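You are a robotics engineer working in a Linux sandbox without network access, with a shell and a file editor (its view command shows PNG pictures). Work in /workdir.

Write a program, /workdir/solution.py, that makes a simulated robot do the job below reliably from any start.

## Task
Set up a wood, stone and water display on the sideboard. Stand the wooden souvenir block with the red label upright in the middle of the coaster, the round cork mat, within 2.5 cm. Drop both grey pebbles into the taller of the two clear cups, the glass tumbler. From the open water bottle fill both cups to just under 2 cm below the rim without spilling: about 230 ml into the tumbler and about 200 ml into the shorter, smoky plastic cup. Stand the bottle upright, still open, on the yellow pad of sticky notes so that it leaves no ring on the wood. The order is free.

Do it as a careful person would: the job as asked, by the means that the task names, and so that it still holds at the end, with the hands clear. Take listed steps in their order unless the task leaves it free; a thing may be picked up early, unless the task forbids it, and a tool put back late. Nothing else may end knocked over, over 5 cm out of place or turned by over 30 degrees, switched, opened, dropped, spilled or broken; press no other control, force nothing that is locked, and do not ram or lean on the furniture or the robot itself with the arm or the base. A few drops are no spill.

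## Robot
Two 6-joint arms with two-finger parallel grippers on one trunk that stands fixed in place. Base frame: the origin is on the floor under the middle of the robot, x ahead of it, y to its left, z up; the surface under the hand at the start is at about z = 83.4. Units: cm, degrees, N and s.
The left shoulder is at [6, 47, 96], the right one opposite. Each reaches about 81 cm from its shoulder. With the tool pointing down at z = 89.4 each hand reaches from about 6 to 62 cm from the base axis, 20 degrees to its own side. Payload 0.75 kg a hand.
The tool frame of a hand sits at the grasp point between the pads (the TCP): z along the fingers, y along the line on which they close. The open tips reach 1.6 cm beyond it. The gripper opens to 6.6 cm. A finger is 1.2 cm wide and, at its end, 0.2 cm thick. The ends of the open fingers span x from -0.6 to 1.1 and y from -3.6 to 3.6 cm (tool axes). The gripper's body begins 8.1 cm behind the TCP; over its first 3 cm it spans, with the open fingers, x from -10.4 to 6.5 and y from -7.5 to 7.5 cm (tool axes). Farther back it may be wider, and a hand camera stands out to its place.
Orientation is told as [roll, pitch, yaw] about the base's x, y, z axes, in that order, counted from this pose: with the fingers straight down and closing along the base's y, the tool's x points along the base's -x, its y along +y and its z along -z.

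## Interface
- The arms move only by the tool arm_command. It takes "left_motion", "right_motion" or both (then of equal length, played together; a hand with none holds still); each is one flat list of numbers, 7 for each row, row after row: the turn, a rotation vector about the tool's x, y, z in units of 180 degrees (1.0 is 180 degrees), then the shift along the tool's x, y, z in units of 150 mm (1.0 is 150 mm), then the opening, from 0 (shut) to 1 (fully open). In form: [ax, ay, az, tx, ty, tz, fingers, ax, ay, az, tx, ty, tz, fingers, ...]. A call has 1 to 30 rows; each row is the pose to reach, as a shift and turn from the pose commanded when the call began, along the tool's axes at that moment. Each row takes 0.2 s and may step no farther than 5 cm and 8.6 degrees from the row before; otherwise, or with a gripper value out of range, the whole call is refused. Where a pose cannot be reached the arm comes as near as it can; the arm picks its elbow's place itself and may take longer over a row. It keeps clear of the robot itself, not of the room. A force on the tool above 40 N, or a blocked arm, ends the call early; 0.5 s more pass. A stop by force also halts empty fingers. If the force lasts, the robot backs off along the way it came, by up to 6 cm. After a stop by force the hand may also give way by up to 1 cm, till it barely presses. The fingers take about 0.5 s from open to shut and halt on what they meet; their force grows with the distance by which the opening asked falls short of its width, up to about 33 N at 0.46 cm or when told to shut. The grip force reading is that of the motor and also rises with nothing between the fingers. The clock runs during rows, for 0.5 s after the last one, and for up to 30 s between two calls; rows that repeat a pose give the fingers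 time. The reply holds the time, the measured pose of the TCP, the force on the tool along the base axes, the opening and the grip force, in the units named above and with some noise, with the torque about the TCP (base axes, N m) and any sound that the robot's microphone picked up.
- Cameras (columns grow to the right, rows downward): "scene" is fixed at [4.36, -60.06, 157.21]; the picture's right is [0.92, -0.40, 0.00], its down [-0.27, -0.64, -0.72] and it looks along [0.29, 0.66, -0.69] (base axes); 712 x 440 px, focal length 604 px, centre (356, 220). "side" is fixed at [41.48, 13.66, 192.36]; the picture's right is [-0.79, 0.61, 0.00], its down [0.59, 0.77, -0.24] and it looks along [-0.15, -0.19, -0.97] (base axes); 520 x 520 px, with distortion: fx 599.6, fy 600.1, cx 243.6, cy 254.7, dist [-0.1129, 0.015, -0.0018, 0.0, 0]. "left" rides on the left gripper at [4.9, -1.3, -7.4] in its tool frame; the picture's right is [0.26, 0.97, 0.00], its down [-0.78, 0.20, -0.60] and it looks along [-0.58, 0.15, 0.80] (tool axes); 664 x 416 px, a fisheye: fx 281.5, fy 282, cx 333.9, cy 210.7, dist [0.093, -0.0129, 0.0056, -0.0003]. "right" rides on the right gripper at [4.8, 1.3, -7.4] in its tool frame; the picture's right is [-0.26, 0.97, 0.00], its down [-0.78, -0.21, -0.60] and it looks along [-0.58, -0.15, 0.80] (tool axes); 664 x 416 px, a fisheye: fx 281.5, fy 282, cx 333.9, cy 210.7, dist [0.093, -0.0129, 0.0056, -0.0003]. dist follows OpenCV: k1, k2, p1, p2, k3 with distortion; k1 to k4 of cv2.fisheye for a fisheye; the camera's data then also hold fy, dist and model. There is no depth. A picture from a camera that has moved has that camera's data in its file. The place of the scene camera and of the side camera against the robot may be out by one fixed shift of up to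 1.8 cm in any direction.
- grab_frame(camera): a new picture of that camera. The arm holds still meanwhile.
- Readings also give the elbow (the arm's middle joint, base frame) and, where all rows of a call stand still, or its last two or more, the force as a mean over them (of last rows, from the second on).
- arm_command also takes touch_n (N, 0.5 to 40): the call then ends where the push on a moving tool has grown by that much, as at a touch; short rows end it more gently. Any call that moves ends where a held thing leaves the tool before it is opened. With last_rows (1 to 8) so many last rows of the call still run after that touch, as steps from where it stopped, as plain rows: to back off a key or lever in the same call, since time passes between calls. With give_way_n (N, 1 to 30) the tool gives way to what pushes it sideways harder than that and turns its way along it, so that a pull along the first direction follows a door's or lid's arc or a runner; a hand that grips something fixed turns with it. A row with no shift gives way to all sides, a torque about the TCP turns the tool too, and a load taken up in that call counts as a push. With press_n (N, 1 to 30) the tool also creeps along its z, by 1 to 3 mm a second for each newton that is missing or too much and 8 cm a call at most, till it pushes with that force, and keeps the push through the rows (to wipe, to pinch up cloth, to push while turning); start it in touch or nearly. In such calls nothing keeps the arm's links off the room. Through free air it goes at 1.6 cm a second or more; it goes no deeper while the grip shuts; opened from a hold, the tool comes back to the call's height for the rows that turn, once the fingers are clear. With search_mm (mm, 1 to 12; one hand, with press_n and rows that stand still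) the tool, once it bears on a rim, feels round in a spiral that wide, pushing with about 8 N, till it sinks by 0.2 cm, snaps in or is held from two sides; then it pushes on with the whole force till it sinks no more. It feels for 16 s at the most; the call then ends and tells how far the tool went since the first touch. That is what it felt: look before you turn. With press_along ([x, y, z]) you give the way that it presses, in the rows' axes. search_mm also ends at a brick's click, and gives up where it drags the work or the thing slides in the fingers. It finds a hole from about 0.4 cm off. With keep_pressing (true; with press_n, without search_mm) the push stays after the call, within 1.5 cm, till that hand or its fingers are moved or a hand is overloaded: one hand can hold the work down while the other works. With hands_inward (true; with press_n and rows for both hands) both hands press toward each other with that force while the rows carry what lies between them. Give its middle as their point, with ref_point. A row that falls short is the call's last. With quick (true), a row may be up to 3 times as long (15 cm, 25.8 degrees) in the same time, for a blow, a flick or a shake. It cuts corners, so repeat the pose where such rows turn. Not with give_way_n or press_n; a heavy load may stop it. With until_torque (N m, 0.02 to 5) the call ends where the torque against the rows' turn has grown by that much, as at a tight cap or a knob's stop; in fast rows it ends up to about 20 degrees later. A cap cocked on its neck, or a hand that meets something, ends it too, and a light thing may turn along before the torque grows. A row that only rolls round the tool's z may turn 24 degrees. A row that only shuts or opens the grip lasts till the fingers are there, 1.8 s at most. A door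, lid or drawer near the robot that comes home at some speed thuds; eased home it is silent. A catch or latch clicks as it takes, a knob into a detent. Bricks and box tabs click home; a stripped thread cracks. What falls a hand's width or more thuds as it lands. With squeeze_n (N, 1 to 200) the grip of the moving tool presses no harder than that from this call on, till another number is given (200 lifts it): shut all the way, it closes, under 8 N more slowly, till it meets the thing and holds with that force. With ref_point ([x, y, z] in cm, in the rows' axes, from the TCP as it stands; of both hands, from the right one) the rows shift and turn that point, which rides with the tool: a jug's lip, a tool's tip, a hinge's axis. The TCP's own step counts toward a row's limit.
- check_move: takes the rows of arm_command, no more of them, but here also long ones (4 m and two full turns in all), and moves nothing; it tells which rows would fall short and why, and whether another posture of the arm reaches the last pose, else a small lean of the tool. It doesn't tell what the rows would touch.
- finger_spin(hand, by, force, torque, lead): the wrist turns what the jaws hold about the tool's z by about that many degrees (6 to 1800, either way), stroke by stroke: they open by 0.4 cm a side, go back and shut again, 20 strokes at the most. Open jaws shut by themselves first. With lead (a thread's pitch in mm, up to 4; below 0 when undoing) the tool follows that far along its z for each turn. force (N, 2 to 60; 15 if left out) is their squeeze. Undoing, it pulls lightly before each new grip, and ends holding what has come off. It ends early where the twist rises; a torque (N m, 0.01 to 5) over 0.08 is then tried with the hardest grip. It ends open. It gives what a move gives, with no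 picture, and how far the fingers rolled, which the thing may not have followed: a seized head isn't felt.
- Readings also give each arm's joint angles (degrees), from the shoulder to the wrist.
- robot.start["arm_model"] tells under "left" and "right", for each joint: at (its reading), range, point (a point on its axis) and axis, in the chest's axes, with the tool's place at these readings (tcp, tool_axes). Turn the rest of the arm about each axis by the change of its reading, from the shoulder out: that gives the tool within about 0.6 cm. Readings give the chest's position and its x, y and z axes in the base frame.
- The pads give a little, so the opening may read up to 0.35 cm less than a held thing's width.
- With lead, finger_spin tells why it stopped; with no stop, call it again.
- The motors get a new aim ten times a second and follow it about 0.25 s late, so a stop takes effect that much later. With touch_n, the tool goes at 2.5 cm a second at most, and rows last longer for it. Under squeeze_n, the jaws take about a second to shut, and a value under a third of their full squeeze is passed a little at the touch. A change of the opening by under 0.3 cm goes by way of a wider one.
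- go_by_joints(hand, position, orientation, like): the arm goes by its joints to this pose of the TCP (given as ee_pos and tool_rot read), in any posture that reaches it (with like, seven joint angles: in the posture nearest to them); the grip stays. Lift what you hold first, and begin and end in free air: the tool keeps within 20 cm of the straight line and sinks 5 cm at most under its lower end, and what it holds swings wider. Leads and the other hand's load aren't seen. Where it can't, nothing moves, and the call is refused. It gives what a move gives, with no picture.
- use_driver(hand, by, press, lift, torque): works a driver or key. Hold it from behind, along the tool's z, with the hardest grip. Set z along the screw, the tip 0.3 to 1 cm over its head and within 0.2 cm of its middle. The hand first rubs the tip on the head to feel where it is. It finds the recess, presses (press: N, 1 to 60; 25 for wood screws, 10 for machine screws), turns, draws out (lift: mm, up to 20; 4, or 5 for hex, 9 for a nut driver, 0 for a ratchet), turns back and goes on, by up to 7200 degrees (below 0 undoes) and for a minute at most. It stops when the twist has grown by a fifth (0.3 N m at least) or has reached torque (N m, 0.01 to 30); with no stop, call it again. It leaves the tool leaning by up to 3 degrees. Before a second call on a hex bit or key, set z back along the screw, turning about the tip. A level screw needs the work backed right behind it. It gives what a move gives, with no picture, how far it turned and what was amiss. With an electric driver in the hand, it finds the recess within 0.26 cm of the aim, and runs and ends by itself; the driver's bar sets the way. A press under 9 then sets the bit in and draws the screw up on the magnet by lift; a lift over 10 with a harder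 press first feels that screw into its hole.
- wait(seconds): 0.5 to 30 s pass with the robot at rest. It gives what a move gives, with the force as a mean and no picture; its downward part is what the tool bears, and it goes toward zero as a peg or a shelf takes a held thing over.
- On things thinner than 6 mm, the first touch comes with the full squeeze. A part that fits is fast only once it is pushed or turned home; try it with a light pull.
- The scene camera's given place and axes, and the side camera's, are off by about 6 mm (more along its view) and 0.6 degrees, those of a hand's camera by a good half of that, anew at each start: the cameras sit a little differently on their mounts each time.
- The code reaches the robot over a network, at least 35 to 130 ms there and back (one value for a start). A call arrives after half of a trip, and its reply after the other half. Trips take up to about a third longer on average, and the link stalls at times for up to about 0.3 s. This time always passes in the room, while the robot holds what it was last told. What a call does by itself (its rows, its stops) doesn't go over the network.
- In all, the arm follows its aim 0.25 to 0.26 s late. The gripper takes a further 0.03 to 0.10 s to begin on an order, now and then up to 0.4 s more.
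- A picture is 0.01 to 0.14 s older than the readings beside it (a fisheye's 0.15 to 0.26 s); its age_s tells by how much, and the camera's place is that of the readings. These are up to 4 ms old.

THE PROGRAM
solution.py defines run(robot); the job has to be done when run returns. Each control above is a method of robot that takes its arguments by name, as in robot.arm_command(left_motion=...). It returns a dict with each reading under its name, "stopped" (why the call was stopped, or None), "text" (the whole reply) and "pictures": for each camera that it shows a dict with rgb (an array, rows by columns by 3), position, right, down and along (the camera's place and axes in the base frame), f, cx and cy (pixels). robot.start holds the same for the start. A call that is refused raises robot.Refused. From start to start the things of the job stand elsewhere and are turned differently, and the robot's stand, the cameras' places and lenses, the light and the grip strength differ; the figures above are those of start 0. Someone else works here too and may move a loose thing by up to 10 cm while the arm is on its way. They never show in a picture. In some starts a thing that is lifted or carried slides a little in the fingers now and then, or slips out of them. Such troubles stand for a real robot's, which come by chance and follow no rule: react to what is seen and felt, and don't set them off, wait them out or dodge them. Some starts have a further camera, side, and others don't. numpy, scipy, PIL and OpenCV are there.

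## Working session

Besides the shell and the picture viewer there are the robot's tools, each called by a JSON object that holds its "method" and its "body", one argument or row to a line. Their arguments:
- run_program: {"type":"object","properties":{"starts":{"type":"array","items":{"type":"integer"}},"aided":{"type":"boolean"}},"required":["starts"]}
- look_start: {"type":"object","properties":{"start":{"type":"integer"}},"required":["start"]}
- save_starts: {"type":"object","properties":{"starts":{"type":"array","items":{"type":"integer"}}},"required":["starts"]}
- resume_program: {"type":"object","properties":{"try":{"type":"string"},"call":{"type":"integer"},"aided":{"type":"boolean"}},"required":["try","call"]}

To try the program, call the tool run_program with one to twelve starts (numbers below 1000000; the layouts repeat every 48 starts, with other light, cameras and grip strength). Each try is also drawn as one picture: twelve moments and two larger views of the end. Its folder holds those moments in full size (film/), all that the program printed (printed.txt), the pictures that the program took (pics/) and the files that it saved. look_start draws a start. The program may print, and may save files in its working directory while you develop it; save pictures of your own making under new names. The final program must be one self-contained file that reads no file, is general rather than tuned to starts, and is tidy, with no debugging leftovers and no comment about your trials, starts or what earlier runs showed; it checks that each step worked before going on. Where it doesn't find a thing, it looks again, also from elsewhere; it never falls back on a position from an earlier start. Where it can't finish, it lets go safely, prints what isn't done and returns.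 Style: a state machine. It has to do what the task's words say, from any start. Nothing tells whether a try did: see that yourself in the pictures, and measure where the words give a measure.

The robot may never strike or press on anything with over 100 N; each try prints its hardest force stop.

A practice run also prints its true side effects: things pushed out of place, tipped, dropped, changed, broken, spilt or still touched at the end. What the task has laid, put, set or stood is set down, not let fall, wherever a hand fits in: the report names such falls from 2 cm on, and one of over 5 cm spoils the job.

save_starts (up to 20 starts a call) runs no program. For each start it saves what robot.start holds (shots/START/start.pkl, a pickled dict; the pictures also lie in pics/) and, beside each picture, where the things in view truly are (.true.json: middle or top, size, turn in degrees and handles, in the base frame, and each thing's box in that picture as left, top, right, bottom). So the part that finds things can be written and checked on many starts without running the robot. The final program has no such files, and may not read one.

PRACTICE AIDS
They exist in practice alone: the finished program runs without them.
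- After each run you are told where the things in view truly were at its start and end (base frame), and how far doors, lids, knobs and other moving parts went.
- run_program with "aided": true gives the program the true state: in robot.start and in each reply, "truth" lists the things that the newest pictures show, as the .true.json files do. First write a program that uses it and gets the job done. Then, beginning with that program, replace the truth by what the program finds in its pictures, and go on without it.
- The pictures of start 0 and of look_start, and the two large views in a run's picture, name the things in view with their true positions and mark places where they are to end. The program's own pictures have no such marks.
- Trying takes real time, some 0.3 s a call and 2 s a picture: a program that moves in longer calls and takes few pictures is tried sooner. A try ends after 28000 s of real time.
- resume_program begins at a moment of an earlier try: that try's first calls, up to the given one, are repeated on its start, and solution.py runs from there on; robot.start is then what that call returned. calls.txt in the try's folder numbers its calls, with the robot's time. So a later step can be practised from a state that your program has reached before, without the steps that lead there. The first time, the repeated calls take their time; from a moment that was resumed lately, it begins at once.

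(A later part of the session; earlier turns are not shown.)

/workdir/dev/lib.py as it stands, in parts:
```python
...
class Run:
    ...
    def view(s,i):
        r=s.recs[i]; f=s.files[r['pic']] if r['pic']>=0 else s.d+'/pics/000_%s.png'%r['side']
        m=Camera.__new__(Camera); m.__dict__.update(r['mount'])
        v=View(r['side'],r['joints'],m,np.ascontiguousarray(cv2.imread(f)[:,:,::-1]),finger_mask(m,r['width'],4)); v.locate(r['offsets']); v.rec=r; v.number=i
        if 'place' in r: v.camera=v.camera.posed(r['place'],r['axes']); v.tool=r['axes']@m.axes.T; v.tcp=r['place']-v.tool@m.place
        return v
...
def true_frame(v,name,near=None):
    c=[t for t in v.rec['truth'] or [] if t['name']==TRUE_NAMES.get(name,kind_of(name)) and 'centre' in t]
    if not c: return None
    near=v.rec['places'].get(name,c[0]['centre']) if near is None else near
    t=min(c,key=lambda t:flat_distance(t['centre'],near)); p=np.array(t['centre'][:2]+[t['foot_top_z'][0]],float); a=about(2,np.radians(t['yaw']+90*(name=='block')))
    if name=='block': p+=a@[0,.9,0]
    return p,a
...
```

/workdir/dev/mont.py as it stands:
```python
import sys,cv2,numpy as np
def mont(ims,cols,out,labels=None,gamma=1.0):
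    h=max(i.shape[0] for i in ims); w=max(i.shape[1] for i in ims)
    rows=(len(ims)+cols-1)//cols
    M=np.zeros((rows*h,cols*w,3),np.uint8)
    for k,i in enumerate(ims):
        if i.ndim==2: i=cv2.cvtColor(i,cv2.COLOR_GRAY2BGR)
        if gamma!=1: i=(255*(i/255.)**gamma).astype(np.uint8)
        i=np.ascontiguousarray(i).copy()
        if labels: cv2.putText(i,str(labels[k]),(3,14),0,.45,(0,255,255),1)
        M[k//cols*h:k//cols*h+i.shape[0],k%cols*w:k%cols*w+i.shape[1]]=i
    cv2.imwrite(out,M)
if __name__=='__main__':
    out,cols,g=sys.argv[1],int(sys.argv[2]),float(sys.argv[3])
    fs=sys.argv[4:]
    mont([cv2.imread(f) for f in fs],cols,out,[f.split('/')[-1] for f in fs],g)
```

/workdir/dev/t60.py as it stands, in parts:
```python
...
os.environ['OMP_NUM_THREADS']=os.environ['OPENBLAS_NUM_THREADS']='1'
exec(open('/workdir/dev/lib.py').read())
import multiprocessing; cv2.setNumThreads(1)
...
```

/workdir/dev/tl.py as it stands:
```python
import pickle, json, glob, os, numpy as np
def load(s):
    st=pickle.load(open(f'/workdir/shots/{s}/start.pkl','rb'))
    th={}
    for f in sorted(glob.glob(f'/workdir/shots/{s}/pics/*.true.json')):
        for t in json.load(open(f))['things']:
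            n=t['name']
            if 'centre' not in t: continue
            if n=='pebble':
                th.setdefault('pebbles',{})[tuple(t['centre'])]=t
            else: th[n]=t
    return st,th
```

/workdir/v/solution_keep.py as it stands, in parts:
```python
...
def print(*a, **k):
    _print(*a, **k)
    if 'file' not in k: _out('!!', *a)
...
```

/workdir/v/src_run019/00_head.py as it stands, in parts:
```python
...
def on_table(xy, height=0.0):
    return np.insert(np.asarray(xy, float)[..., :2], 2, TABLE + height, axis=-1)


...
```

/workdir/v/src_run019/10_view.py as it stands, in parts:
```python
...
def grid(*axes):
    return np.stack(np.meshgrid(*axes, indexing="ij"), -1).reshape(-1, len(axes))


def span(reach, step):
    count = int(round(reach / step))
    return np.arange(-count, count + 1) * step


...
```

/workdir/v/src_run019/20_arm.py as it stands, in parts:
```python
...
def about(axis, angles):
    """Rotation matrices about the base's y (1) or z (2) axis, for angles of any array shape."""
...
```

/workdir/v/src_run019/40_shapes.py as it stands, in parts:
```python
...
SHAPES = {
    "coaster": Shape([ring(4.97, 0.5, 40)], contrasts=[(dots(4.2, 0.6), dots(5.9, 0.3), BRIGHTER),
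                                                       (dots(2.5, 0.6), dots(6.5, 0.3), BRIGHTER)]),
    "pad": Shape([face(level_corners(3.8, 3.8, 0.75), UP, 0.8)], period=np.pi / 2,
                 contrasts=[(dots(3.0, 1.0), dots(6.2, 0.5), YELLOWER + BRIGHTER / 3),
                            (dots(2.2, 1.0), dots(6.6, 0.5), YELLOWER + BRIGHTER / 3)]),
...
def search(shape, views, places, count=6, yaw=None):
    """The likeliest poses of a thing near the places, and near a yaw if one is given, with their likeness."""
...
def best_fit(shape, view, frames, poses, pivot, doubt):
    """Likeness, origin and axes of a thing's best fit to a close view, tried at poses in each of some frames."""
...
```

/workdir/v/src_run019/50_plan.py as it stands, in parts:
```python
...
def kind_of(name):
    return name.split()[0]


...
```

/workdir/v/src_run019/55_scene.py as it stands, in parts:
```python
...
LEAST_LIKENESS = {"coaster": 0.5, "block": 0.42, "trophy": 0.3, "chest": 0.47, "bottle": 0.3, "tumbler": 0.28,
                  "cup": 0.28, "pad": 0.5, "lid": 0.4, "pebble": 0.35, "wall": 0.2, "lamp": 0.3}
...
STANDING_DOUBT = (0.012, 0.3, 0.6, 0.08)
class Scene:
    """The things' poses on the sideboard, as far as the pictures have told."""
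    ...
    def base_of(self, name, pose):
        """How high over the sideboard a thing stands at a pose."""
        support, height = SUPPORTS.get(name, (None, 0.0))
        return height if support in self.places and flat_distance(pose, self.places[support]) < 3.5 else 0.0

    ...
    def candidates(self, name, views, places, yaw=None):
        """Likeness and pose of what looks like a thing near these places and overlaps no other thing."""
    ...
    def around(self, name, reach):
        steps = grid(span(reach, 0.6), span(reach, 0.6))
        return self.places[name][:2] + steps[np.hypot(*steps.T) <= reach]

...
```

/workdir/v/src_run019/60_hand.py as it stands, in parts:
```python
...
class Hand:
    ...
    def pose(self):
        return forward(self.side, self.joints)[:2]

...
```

```bash
cd /workdir; cat > dev/t63.py <<'EOF'
# refind replay with per-view verification
exec(open('/workdir/dev/lib.py').read())
import re
for k in LEAST_LIKENESS: LEAST_LIKENESS[k]=.18
def close(S,name,v,pose):
    shape=SHAPES[kind_of(name)]; steps=span(1.2,.3)
    return best_fit(shape,v,[(on_table(pose,S.base_of(name,pose)),about(2,pose[2]))],grid(steps,steps,shape.wobble[::2]),v.tcp,STANDING_DOUBT)
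for d in sorted(glob.glob('/workdir/runs/01[3-9]*/dev.txt')):
    L=[l for l in open(d) if re.search(r'refind (pebble \d|tumbler|cup|pad|coaster) \[',l)]
    if not L: continue
    R=Run(d.split('/')[-2])
    for l in L:
        name,vs=re.search(r'refind ([a-z]+(?: \d)?) \[(.*?)\]',l).groups(); V=[R.view(int(i)) for i in vs.split(',')]
        S=Scene(); S.places=dict(V[-1].rec['places']); t=true_frame(V[-1],name)
        reach=(0,13,13,20,30)[len(V)-1]
        F=S.candidates(name,V,S.around(name,reach))[:4]
        print(R.name[-8:],name,vs,'truth',t and t[0][:2].round(1),'|',' ; '.join('%.2f %s %s'%(s,p[:2].round(1),np.array([close(S,name,v,p)[0] for v in V])) for s,p in F),flush=True)
EOF
timeout 550 python dev/t63.py 2>&1 | cut -c1-260
```

```text
start119 pebble 1 18, 19 truth [ 53.  -30.8] | 0.60 [ 52.8 -30.7] [0.7  0.52] ; 0.29 [ 37.8 -17.5] [0.23 0.34] ; 0.28 [ 47.9 -18.9] [0.23 0.37] ; 0.26 [ 38.  -33.6] [0.27 0.29]
start119 pebble 2 26, 27, 28 truth [ 28.6 -10.6] | 0.49 [ 36.7 -10.5] [0.14 0.49 0.  ] ; 0.26 [ 29.6 -14.8] [0.28 0.24 0.19] ; 0.25 [29.5 -1.9] [0.24 0.27 0.32] ; 0.22 [29.8  3. ] [0.22 0.19 0.  ]
start119 pebble 2 30, 31 truth [ 32.4 -10. ] | 0.27 [ 26.2 -23.4] [0.29 0.28] ; 0.21 [34.7 -5.5] [0.19 0.26] ; 0.18 [ 33.8 -16.3] [0.3 0.3]
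start119 pebble 2 33, 34 truth [ 28.6 -10.6] | 0.26 [ 24.4 -20.2] [0.27 0.25] ; 0.25 [ 25.7 -25.9] [0.23 0.39] ; 0.24 [ 28.6 -32.8] [0.26 0.3 ] ; 0.24 [ 30.7 -14.4] [0.15 0.32]
start119 pebble 2 36, 37 truth [ 28.6 -10.6] | 0.33 [ 30.8 -14.2] [0.51 0.34] ; 0.30 [ 27.1 -31.6] [0.31 0.38] ; 0.25 [ 29.6 -28. ] [0.25 0.39] ; 0.24 [ 35.  -26.2] [0.25 0.25]
start121 pebble 2 20, 21 truth [29.8 -8.4] | 0.60 [29.5 -8.3] [0.61 0.73] ; 0.23 [ 25.4 -19.5] [0.14 0.32] ; 0.23 [26.5  3.1] [0.31 0.28] ; 0.21 [26.6 -3.3] [0.23 0.16]
start122 pebble 1 19, 20, 21 truth [ 29.  -20.2] | 0.28 [ 24.8 -25.4] [0.   0.27 0.32] ; 0.26 [ 29.5 -28.7] [0.   0.28 0.18] ; 0.25 [ 28.9 -24.1] [0.   0.24 0.15] ; 0.20 [ 30.7 -31.1] [0.   0.21 0.18]
start122 pebble 1 23, 24 truth [ 29.  -20.2] | 0.33 [ 28.7 -24.1] [0.43 0.29] ; 0.33 [ 29.2 -28.1] [0.28 0.33] ; 0.26 [ 25.1 -31.6] [0.17 0.37] ; 0.25 [ 26.2 -14.6] [0.37 0.29]
start122 pebble 1 26, 27 truth [ 29.  -20.2] | 0.24 [ 25.3 -23.8] [0.26 0.33] ; 0.20 [ 32.9 -31.1] [0.24 0.2 ] ; 0.18 [ 34.7 -26. ] [0.21 0.2 ] ; 0.18 [ 32.6 -14.2] [0.29 0.22]
start122 pebble 1 29, 30 truth [ 29.  -20.2] | 0.32 [ 29.9 -12.5] [0.22 0.34] ; 0.27 [ 29.2 -23.8] [0.26 0.21] ; 0.26 [25.3 -9.4] [0.33 0.27] ; 0.19 [ 26.8 -14.8] [0.31 0.32]
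start124 pad 53, 54 truth [ 55.1 -31.9] | 0.80 [ 55.2 -33.3] [0.75 0.72] ; 0.80 [ 55.2 -33.5] [0.75 0.72] ; 0.80 [ 55.3 -33.5] [0.76 0.72] ; 0.80 [ 55.3 -33.5] [0.76 0.72]
start130 pebble 2 27, 28, 29 truth [29.3 -9.4] | 0.22 [ 29.  -20.7] [0.   0.21 0.12] ; 0.20 [ 35.  -18.7] [0.   0.28 0.18] ; 0.19 [ 27.5 -15.3] [0.   0.2  0.18] ; 0.19 [31.5 -4. ] [0.27 0.1  0.  ]
start131 tumbler 20, 21 truth [ 35.3 -11.5] | 0.34 [ 35. -11.] [0.39 0.37] ; 0.25 [ 43.7 -26.9] [0.31 0.09] ; 0.22 [ 32.  -13.4] [0.16 0.34] ; 0.20 [ 31.1 -11. ] [0.2  0.25]
start132 pebble 2 31, 32 truth [ 30.  -26.2] | 0.53 [ 29.7 -26.3] [0.47 0.69] ; 0.29 [ 33.7 -38.9] [0.26 0.32] ; 0.27 [ 32.4 -26.3] [0.31 0.28] ; 0.24 [ 27.9 -34.1] [0.41 0.32]
start132 pebble 2 36, 37 truth [ 32.5 -23.4] | 0.54 [ 32.2 -23.7] [0.6  0.52] ; 0.32 [ 26.5 -13. ] [0.4 0. ] ; 0.29 [ 24.9 -30.1] [0.37 0.3 ] ; 0.22 [ 31.2 -37. ] [0.33 0.21]
start134 cup 44, 45 truth [54.  -4.2] | 0.49 [54.8 -4.2] [0.52 0.51] ; 0.21 [50.3 -9.8] [0.26 0.18] ; 0.19 [56.5 -4.8] [0.52 0.51]
start135 cup 48, 49 truth [ 55.3 -11.2] | 0.51 [ 54.8 -10.4] [0.57 0.5 ] ; 0.26 [53.6 -9.3] [0.57 0.49] ; 0.23 [ 47.2 -21.8] [0.14 0.3 ] ; 0.21 [ 48.8 -14.6] [0.2  0.24]
start135 cup 54, 55 truth [ 55.3 -11.2] | 0.57 [ 55.1 -11. ] [0.57 0.55] ; 0.28 [54.2 -9.8] [0.56 0.54] ; 0.21 [55.6 -2.7] [0.29 0.12]
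start140 pebble 1 20, 21 truth [ 16.6 -30. ] | 0.23 [ 33.8 -24.5] [0.28 0.2 ] ; 0.18 [ 38.3 -13.4] [0.11 0.29]
start140 pebble 1 20, 21, 22 truth [ 16.6 -30. ] | 0.24 [ 34.  -24.3] [0.29 0.21 0.35] ; 0.21 [ 29.  -24.3] [0.22 0.25 0.22] ; 0.18 [ 38.3 -13.4] [0.1  0.27 0.28]
start140 pebble 1 20, 21, 22, 23 truth [ 16.6 -30. ] | 0.41 [ 29.9 -35.3] [0.07 0.   0.42 0.  ] ; 0.23 [ 34.  -24.3] [0.29 0.21 0.35 0.32] ; 0.21 [ 37.1 -32. ] [0.19 0.   0.36 0.  ] ; 0.20 [ 29.3 -32. ] [0.   0.   0.22 0.21]
start140 pebble 1 25, 26 truth [ 16.6 -30. ] | 0.32 [ 41.  -41.3] [0.37 0.34] ; 0.29 [ 29.  -46.4] [0.37 0.28] ; 0.29 [ 38.  -44.1] [0.38 0.32] ; 0.28 [ 43.  -33.5] [0.23 0.21]
start140 pebble 1 28, 29 truth [ 42.4 -20.2] | 0.33 [ 43.9 -48.5] [0.27 0.32] ; 0.29 [ 50.  -49.7] [0.2 0.4] ; 0.28 [ 40.9 -41.1] [0.32 0.24] ; 0.27 [ 29.8 -41. ] [0.35 0.28]
start140 pebble 1 28, 29, 30 truth [ 42.4 -20.2] | 0.28 [ 49.9 -49.7] [0.2  0.37 0.26] ; 0.27 [ 41.  -41.1] [0.28 0.25 0.27] ; 0.25 [ 38.3 -48. ] [0.21 0.29 0.66] ; 0.21 [ 36.8 -42. ] [0.27 0.19 0.32]
start140 pebble 1 28, 29, 30, 31 truth [ 42.4 -20.2] | 0.31 [ 52.7 -53.4] [0.24 0.4  0.   0.24] ; 0.27 [ 41.3 -41.4] [0.32 0.25 0.28 0.37] ; 0.25 [ 42.8 -47.6] [0.27 0.28 0.36 0.27] ; 0.24 [ 50.  -49.5] [0.2  0.39 0.28 0.13]
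start140 pebble 1 28, 29, 30, 31, 32 truth [ 42.4 -20.2] | 0.30 [ 52.7 -53.4] [0.24 0.4  0.   0.24 0.25] ; 0.29 [ 62.3 -53.3] [0.27 0.   0.   0.24 0.32] ; 0.25 [ 41.5 -41.4] [0.32 0.23 0.29 0.37 0.26] ; 0.25 [ 29.3 -68. ] [0.   0.   0.29 0.   0.  ]
start140 tumbler 37, 38 truth [ 37.1 -14.8] | 0.31 [ 34.4 -19.4] [0.32 0.33] ; 0.27 [ 37.7 -14.3] [0.28 0.26]
start140 tumbler 40, 41 truth [ 37.1 -14.8] | 0.37 [ 37.3 -15.2] [0.19 0.55] ; 0.25 [ 33.8 -22.1] [0.19 0.38] ; 0.22 [33.8 -8.3] [0.27 0.16] ; 0.21 [42.7 -9.6] [0.22 0.25]
start141 cup 47, 48 truth [47.9 -7. ] | 0.56 [49.  -7.7] [0.6  0.58] ; 0.26 [50.  -8.7] [0.6  0.57]
start147 cup 50, 51 truth [ 59.5 -21.5] | 0.56 [ 59.2 -20.6] [0.53 0.57] ; 0.26 [ 51.4 -26.3] [0.15 0.33] ; 0.19 [ 57.5 -19.8] [0.52 0.57]
```

```bash
cd /workdir; cat dev/t56.py; rm -f v/a.png; python dev/t56.py 2 1 '019_start140:37,38,40,41:tumbler' '019_start131:20,21:tumbler' 2>&1 | tail -3
```

```text
# full pictures with overlay: t56.py COLS K run:views:name
exec(open('/workdir/dev/lib.py').read())
ims=[];lab=[]; K=int(sys.argv[2])
for a in sys.argv[3:]:
    d,vs,n=a.split(':'); R=Run(d); n=n.replace('_',' ')
    for i in map(int,vs.split(',')):
        v=R.view(i); im=overlay(v,k=K)
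        for e in R.events:
            if e.get('view')==i and e['kind']=='spot' and e['result']: overlay(v,e['name'],e['result'],im,(0,0,255),K)
            if e.get('view')==i and e['kind']=='held':
                overlay(v,e['name'],e['frame'],im,(0,0,255),K); overlay(v,e['name'],(v.tcp+v.tool@e['grip'][0],v.tool@e['grip'][1]),im,(0,255,0),K)
        ims.append(im[:,K*170:K*500]); lab.append('%s v%d'%(R.name[-3:],i))
if os.path.exists('v/a.png'): os.remove('v/a.png')
mont(ims,int(sys.argv[1]),'v/a.png',lab)
```

View /workdir/v/a.png

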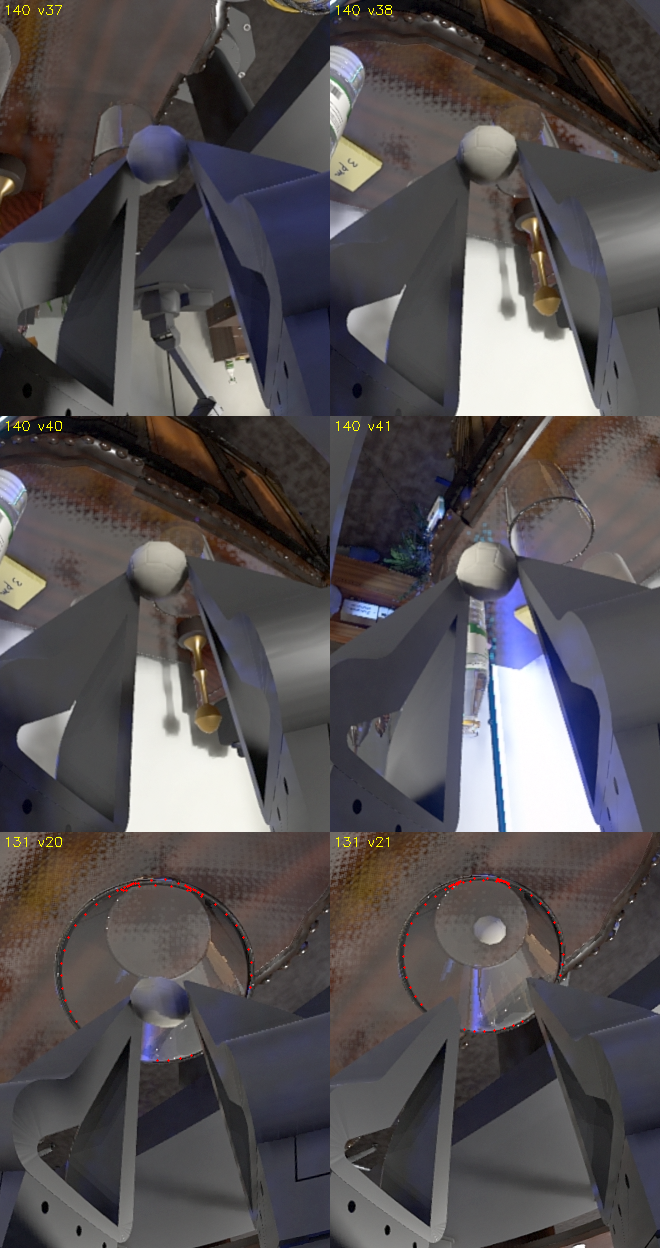

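```bash
cd /workdir; head -5 runs/019_start141/dev.txt | cut -c1-220; grep -n "spot\|held\|touch_down\|refind\|release" runs/019_start141/dev.txt | cut -c1-200 | tail -32; echo; for d in runs/01[379]*; do grep -A12 "== place_bottle" $d/dev.txt | grep "spot pad\|held\|refind bottle" | head -3 | sed -e 's/scores \[[^]]*\]//; s/held v[0-9]* \[[^]]*\]/held/' | cut -c11-190 | sed "s/^/${d: -3} /"; done | tail -60
```

```text
  0   0.0 == survey None
 33  33.1     wall 0.58@[ 58.8 -25. ] coaster 0.83[ 0.7 -0.2] block 0.63[ 0.6 -0.1] trophy 0.48[ 0.2 -0.3] chest 0.69[ 0.8 -0.3] bottle 0.68[ 0.7 -0.1] tumbler 0.50[ 0.7 -0.2] cup 0.5
 33  33.1    6[0.9 0.1] pad 0.74[ 0.7 -0.2] lid 0.57[ 0.8 -0.1] pebble 1 0.61[ 0.7 -0.1] pebble 2 0.43[ 0.3 -0.2] lamp 0.40@[ 49.8 -56.7]
 33  33.1    offsets [array([ 0.1, -0.1, -0.1, -0.5, -1. ,  2.4]), array([-0.2, -0.2, -0.9,  0.7, -2.3,  1.7])]
 33  33.1 == pick_block block
26: 89 134.7    touch_down right err [ 0.06 -0.16 -0.19] 0.3deg F [8. 5. 9.] w 4.61 above [ 0.06 -0.16  0.78]
30: 98 146.2    spot tumbler v19 right range 23 scores [0.27 0.5  0.34 0.56 0.51] err [ 1.37 -0.12  0.38] yaw 0 tilt 0.2
31:101 149.2    spot tumbler v20 right range 20 scores [0.68 0.5  0.59 0.62 0.23] err [ 1.31 -0.11  0.28] yaw 0 tilt 0.3
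32:103 152.6    release right err [-0.12 -0.02 -0.25] 0.2deg F [-2. -2.  2.] w 2.78
35:106 155.8    spot tumbler v21 right range 22 scores [0.7  0.7  0.56 0.33 0.35] err [ 1.27 -0.06  0.08] yaw 0 tilt 0.6
39:110 161.3    spot pebble 2 v22 right range 17 scores [0.65 0.61 0.45 0.03 0.54] err [ 1.1  -0.05 -0.25] yaw 120 tilt 0.0
40:114 165.2    spot pebble 2 v23 right range 13 scores [0.5  0.67 0.57 0.46 0.29] err [ 1.14  0.19 -0.32] yaw 121 tilt 0.0
41:119 170.5    touch_down right err [ 0.18 -0.14  0.12] 0.2deg F [ 3. -0. 14.] w 4.62 above [ 0.18 -0.14  0.96]
45:127 180.2    spot tumbler v24 right range 23 scores [0.55 0.25 0.27 0.46 0.49] err [1.31 0.04 0.32] yaw 0 tilt 0.5
46:130 183.3    spot tumbler v25 right range 20 scores [0.54 0.69 0.69 0.28 0.41] err [ 1.28 -0.07  0.32] yaw 0 tilt 0.1
47:132 186.5    release right err [ 0.02  0.04 -0.17] 0.3deg F [-1. -1.  3.] w 3.30
51:135 189.6    spot tumbler v26 right range 23 scores [0.7  0.69 0.59 0.63 0.34] err [ 1.26 -0.1   0.07] yaw 0 tilt 0.5
55:141 202.7    spot bottle v27 right range 21 scores [0.59 0.59 0.59 0.59 0.45] err [ 1.79 -1.26 -0.03] yaw 0 tilt 0.8
56:145 206.6    spot bottle v28 right range 18 scores [0.63 0.62 0.62 0.55 0.49] err [ 1.86 -0.99  0.03] yaw 0 tilt 0.6
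57:152 213.4    spot bottle v29 right range 15 scores [0.49 0.48 0.41 0.51 0.47] err [ 1.87 -0.66  0.1 ] yaw 0 tilt 0.3
60:163 228.2    held v30 [0.55 0.44 0.56 0.54 0.53] change [ 0.03 -0.08  0.11] [-0.3  1.6 -0. ] tilt 1.7 w 5.93 true tilt 0 centre err [ 2.04 -0.42  0.22]
63:166 236.8    spot tumbler v31 left range 26 scores [0.6  0.59 0.61 0.59 0.57] err [ 0.22 -0.33  0.33] yaw 0 tilt 0.5
64:170 243.9    held v32 [0.51 0.56 0.44 0.54 0.51] change [ 0.33 -0.18  0.08] [-0.9 -1.1 -0. ] tilt 46.2 w 5.94 true tilt 45 centre err [2.   0.07 0.42]
66:172 245.4    spot tumbler v33 left range 26 scores [0.59 0.6  0.52 0.61 0.54] err [ 0.24 -0.33  0.38] yaw -0 tilt 0.4
83:230 298.6    held v45 [0.5  0.5  0.45 0.46 0.53] change [0.31 0.24 0.06] [ 1.  -1.7 -0.1] tilt 43.7 w 5.90 true tilt 43 centre err [2.02 0.18 0.48]
86:233 304.7    spot cup v46 left range 47 scores [0.23 0.09 0.27 0.26 0.25] NONE
91:241 317.3    refind cup [47, 48]  0.56[49.  -7.7  0. ]; -> [48.95 -7.7   0.  ] truth [47.9 -7.  83.4]
93:243 318.4    held v49 [0.52 0.45 0.54 0.47 0.52] change [-0.13  0.   -0.01] [ 0.1  0.5 -0. ] tilt 43.6 w 5.90 true tilt 43 centre err [ 1.91 -0.03  0.65]
96:248 327.2    spot cup v50 left range 41 scores [0.29 0.3  0.3  0.35 0.29] err [ 0.02 -1.01 -0.05] yaw -0 tilt 0.2
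97:253 342.0    held v51 [0.58 0.5  0.45 0.46 0.54] change [-0.44 -0.   -0.41] [-0.  1. -0.] tilt 45.3 w 5.90 true tilt 45 centre err [1.33 0.34 0.18]
99:255 343.6    spot cup v52 left range 41 scores [0.42 0.41 0.4  0.41 0.4 ] err [-0.11 -0.69  0.06] yaw 0 tilt 0.2
117:304 403.2    spot pad v63 left range 35 scores [0.54 0.62 0.61 0.62 0.62] err [ 0.08 -0.45  0.42] yaw 62 tilt 0.6
118:306 404.6    held v64 [0.53 0.42 0.45 0.37 0.45] change [ 0.41 -0.23  0.47] [-1.  -1.4 -0.1] tilt 1.3 w 5.87 true tilt 1 centre err [ 1.97 -0.26  0.57]
119:316 414.1    touch_down right err [-0.03  0.04 -0.13] 0.7deg F [-4. -1.  2.] w 5.85 above [-0.03  0.04  0.57]
120:317 415.3    release right err [-0.07  0.05 -0.4 ] 0.3deg F [-0. -1.  3.] w 6.59
125:327 436.3    refind bottle [65, 66]  0.44[ 49.1 -30.    0. ] 0.31[ 50.4 -27.7   0. ]; 0.40[ 49.4 -30.3   0. ]; -> [ 49.08 -29.99   0.  ] truth [ 47.4 -29.   84.4]
126:327 436.3    spot pad v65 right range 38 scores [0.55 0.55 0.55 0.56 0.56] err [ 3.49  0.28 -0.05] yaw 72 tilt 0.2

121    spot pad v51 left range 30  err [0.02 0.53 0.21] yaw 7 tilt 0.4
121    held change [ 0.05 -0.05  0.02] [-0.1 -0.1  0. ] tilt 0.5 w 5.65 true tilt 5 centre err [ 0.1  -0.24 -0.6 ]
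121    refind bottle [53, 54]  0.67[ 53.8 -21.1   0. ]; 0.59[ 53.7 -21.1   0. ]; -> [ 53.85 -21.09   0.  ] truth [ 53.6 -21.   84.4]
122    spot pad v62 left range 35  err [ 0.72  0.49 -0.08] yaw -2 tilt 0.2
122    held change [ 0.02 -0.03  0.01] [-0.2 -0.1  0. ] tilt 0.3 w 5.80 true tilt 1 centre err [0.41 0.51 0.19]
122    refind bottle [64, 65]  0.60[ 53.6 -35.6   0. ]; 0.69[ 53.3 -35.4   0. ]; -> [ 53.29 -35.42   0.  ] truth [ 52.8 -36.2  84.4]
124    spot pad v52 left range 40  err [ 0.09 -1.38  0.18] yaw 80 tilt 0.3
124    spot pad v55 left range 46  err [-0.01 -1.29  0.2 ] yaw 80 tilt 0.3
124    held change [ 0.02  0.02 -0.01] [ 0.  -0.2 -0. ] tilt 0.4 w 5.83 true tilt 2 centre err [-0.25  0.17  0.07]
127    spot pad v53 left range 30  err [-0.95 -0.94  0.33] yaw 69 tilt 0.4
127    held change [-0.02 -0.03 -0.01] [-0.2  0.1  0. ] tilt 0.5 w 5.81 true tilt 0 centre err [-0.36 -0.54  0.09]
127    refind bottle [55, 56]  0.61[ 50.6 -18.6   0. ]; 0.66[ 50.2 -18.7   0. ]; -> [ 50.19 -18.72   0.  ] truth [ 50.8 -18.2  84.4]
128    spot pad v56 left range 35  err [-0.44  0.07  0.2 ] yaw 17 tilt 0.4
128    held change [0.09 0.06 0.03] [ 0.3 -0.4 -0. ] tilt 0.4 w 5.80 true tilt 2 centre err [-0.17 -0.2   0.31]
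128    refind bottle [58, 59]  0.62[ 52.6 -29.7   0. ]; 0.69[ 52.1 -29.6   0. ]; -> [ 52.11 -29.56   0.  ] truth [ 52.4 -29.4  84.4]
131    spot pad v64 left range 40  err [ 1.09 -0.36  0.08] yaw -5 tilt 0.2
131    held change [-0.01  0.03 -0.04] [ 0.1 -0.1  0. ] tilt 0.2 w 5.84 true tilt 2 centre err [0.51 0.57 0.44]
131    refind bottle [66, 67]  0.50[ 51.6 -25.5   0. ]; 0.67[ 51.3 -25.5   0. ]; -> [ 51.34 -25.53   0.  ] truth [ 51.4 -26.1  84.4]
132    spot pad v20 left range 40  err [ 0.06 -0.9   0.34] yaw 38 tilt 0.4
132    held change [ 0.65 -0.02 -2.45] [ 0.1 -3.2 -0. ] tilt 3.7 w 5.86 true tilt 3 centre err [-0.09 -0.16  0.06]
132    refind bottle [22, 23]  0.47[ 53.1 -33.2   0. ]; 0.71[ 52.8 -33.2   0. ]; -> [ 52.81 -33.19   0.  ] truth [ 53.3 -33.1  84.4]
133    spot pad v57 left range 30  err [ 0.33 -1.06  0.41] yaw 74 tilt 0.7
133    held change [-0.1  -0.02 -0.02] [-0.1  0.5 -0. ] tilt 0.7 w 5.91 true tilt 1 centre err [ 0.13 -0.64  0.5 ]
133    refind bottle [59, 60]  0.52[ 48.6 -28.9   0. ]; 0.66[ 48.4 -28.7   0. ]; -> [ 48.44 -28.71   0.  ] truth [ 48.6 -28.1  84.4]
134    spot pad v59 left range 31  err [ 0.42 -0.62  0.28] yaw 72 tilt 0.4
134    held change [ 0.   -0.01  0.38] [ 0.   0.7 -0. ] tilt 1.2 w 5.89 true tilt 1 centre err [ 0.88  0.58 -0.01]
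134    refind bottle [61, 62]  0.55[ 53.5 -22.9   0. ]; 0.67[ 52.9 -22.9   0. ]; -> [ 52.86 -22.88   0.  ] truth [ 52.7 -23.1  84.4]
135    spot pad v68 left range 40  err [-0.25  0.58 -0.05] yaw 20 tilt 0.3
135    held change [ 0.48 -0.07 -0.21] [-0.5 -2.8 -0. ] tilt 2.7 w 5.81 true tilt 2 centre err [-0.11  0.11 -0.42]
135    refind bottle [70, 71]  0.59[ 52.5 -32.9   0. ]; 0.69[ 51.9 -32.9   0. ]; -> [ 51.87 -32.86   0.  ] truth [ 52.1 -32.9  84.4]
136    spot pad v51 left range 46  err [-0.16 -0.22  0.08] yaw 0 tilt 0.1
136    held change [-0.13 -0.01 -0.03] [ 0.1  0.5 -0. ] tilt 0.6 w 5.83 true tilt 0 centre err [-0.17 -0.37 -0.14]
136    refind bottle [53, 54]  0.63[ 46.7 -23.2   0. ]; 0.63[ 46.5 -23.3   0. ]; -> [ 46.52 -23.34   0.  ] truth [ 46.7 -23.   84.4]
137    spot pad v56 left range 30  err [-0.33 -0.4  -0.08] yaw 45 tilt 0.1
137    held change [ 0.06 -0.03  0.01] [-0.1 -0.4  0. ] tilt 0.6 w 5.96 true tilt 0 centre err [ 0.81 -0.58  0.02]
137    refind bottle [58, 59]  0.56[ 52.5 -20.2   0. ]; 0.62[ 52.2 -20.3   0. ]; -> [ 52.19 -20.35   0.  ] truth [ 51.8 -19.7  84.4]
131    spot pad v60 left range 35  err [ 0.87 -0.51  0.19] yaw -3 tilt 0.3
131    held change [-0.07  0.04 -0.03] [0.1 0.2 0. ] tilt 0.5 w 5.85 true tilt 2 centre err [0.61 0.51 0.35]
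131    refind bottle [62, 63]  0.51[ 51.3 -25.4   0. ]; 0.66[ 51.  -25.5   0. ]; -> [ 50.97 -25.52   0.  ] truth [ 51.  -26.   84.4]
132    spot pad v20 left range 40  err [-0.07 -1.36  0.18] yaw 39 tilt 0.2
132    held change [0.75 0.02 0.01] [ 0.1 -2.1 -0. ] tilt 2.1 w 5.87 true tilt 1 centre err [-0.08 -0.03  0.25]
132    refind bottle [22, 23]  0.45[ 52.6 -32.8   0. ]; 0.70[ 52.5 -33.    0. ]; -> [ 52.5  -32.97   0.  ] truth [ 53.  -33.1  84.4]
136    spot pad v59 left range 34  err [-1.07 -0.12  0.22] yaw 3 tilt 0.5
136    held change [-0.03  0.1  -0.13] [ 0.8 -0.8  0. ] tilt 1.0 w 5.84 true tilt 1 centre err [-0.17 -0.46  0.01]
136    refind bottle [61, 62]  0.62[ 46.5 -23.3   0. ]; 0.65[ 46.4 -23.3   0. ]; -> [ 46.39 -23.26   0.  ] truth [ 46.6 -22.9  84.4]
138    spot pad v62 left range 40  err [ 0.52 -0.91 -0.12] yaw 13 tilt 0.2
138    held change [ 0.14 -0.05 -0.3 ] [-0.3 -1.2  0. ] tilt 1.0 w 5.81 true tilt 0 centre err [ 0.29 -0.52 -0.41]
138    refind bottle [64, 65]  0.60[ 52.5 -39.8   0. ]; 0.62[ 52.2 -39.8   0. ]; -> [ 52.22 -39.77   0.  ] truth [ 52.  -39.1  84.4]
139    spot pad v60 left range 30  err [ 0.33 -0.35  0.34] yaw 71 tilt 0.5
139    held change [-0.   -0.03 -0.  ] [-0.1  0.   0. ] tilt 0.3 w 5.86 true tilt 1 centre err [0.57 0.32 0.35]
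139    refind bottle [62, 63]  0.45[ 54.2 -25.    0. ]; 0.69[ 53.9 -25.1   0. ]; -> [ 53.91 -25.13   0.  ] truth [ 53.3 -25.5  84.4]
140    spot pad v79 left range 40  err [ 0.33 -0.36  0.22] yaw 68 tilt 0.3
140    held change [-0.05 -0.02 -0.03] [-0.1 -0.5  0. ] tilt 0.5 w 5.84 true tilt 0 centre err [ 0.43 -0.58  0.18]
140    refind bottle [81, 82]  0.52[ 53.4 -34.    0. ]; 0.71[ 53.3 -33.7   0. ]; -> [ 53.3  -33.68   0.  ] truth [ 53.2 -33.2  84.4]
141    spot pad v63 left range 35  err [ 0.08 -0.45  0.42] yaw 62 tilt 0.6
141    held change [ 0.41 -0.23  0.47] [-1.  -1.4 -0.1] tilt 1.3 w 5.87 true tilt 1 centre err [ 1.97 -0.26  0.57]
141    refind bottle [65, 66]  0.44[ 49.1 -30.    0. ] 0.31[ 50.4 -27.7   0. ]; 0.40[ 49.4 -30.3   0. ]; -> [ 49.08 -29.99   0.  ] truth [ 47.4 -29.   84.4]
147    spot pad v64 left range 40  err [0.02 0.8  0.07] yaw 60 tilt 0.1
147    held change [ 0.29 -0.09  0.09] [-0.6 -1.2 -0. ] tilt 1.2 w 5.69 true tilt 1 centre err [ 0.61  0.85 -0.46]
147    refind bottle [66, 67]  0.66[ 60.7 -34.3   0. ]; 0.57[ 60.3 -34.3   0. ]; -> [ 60.74 -34.27   0.  ] truth [ 59.8 -35.1  84.4]
```

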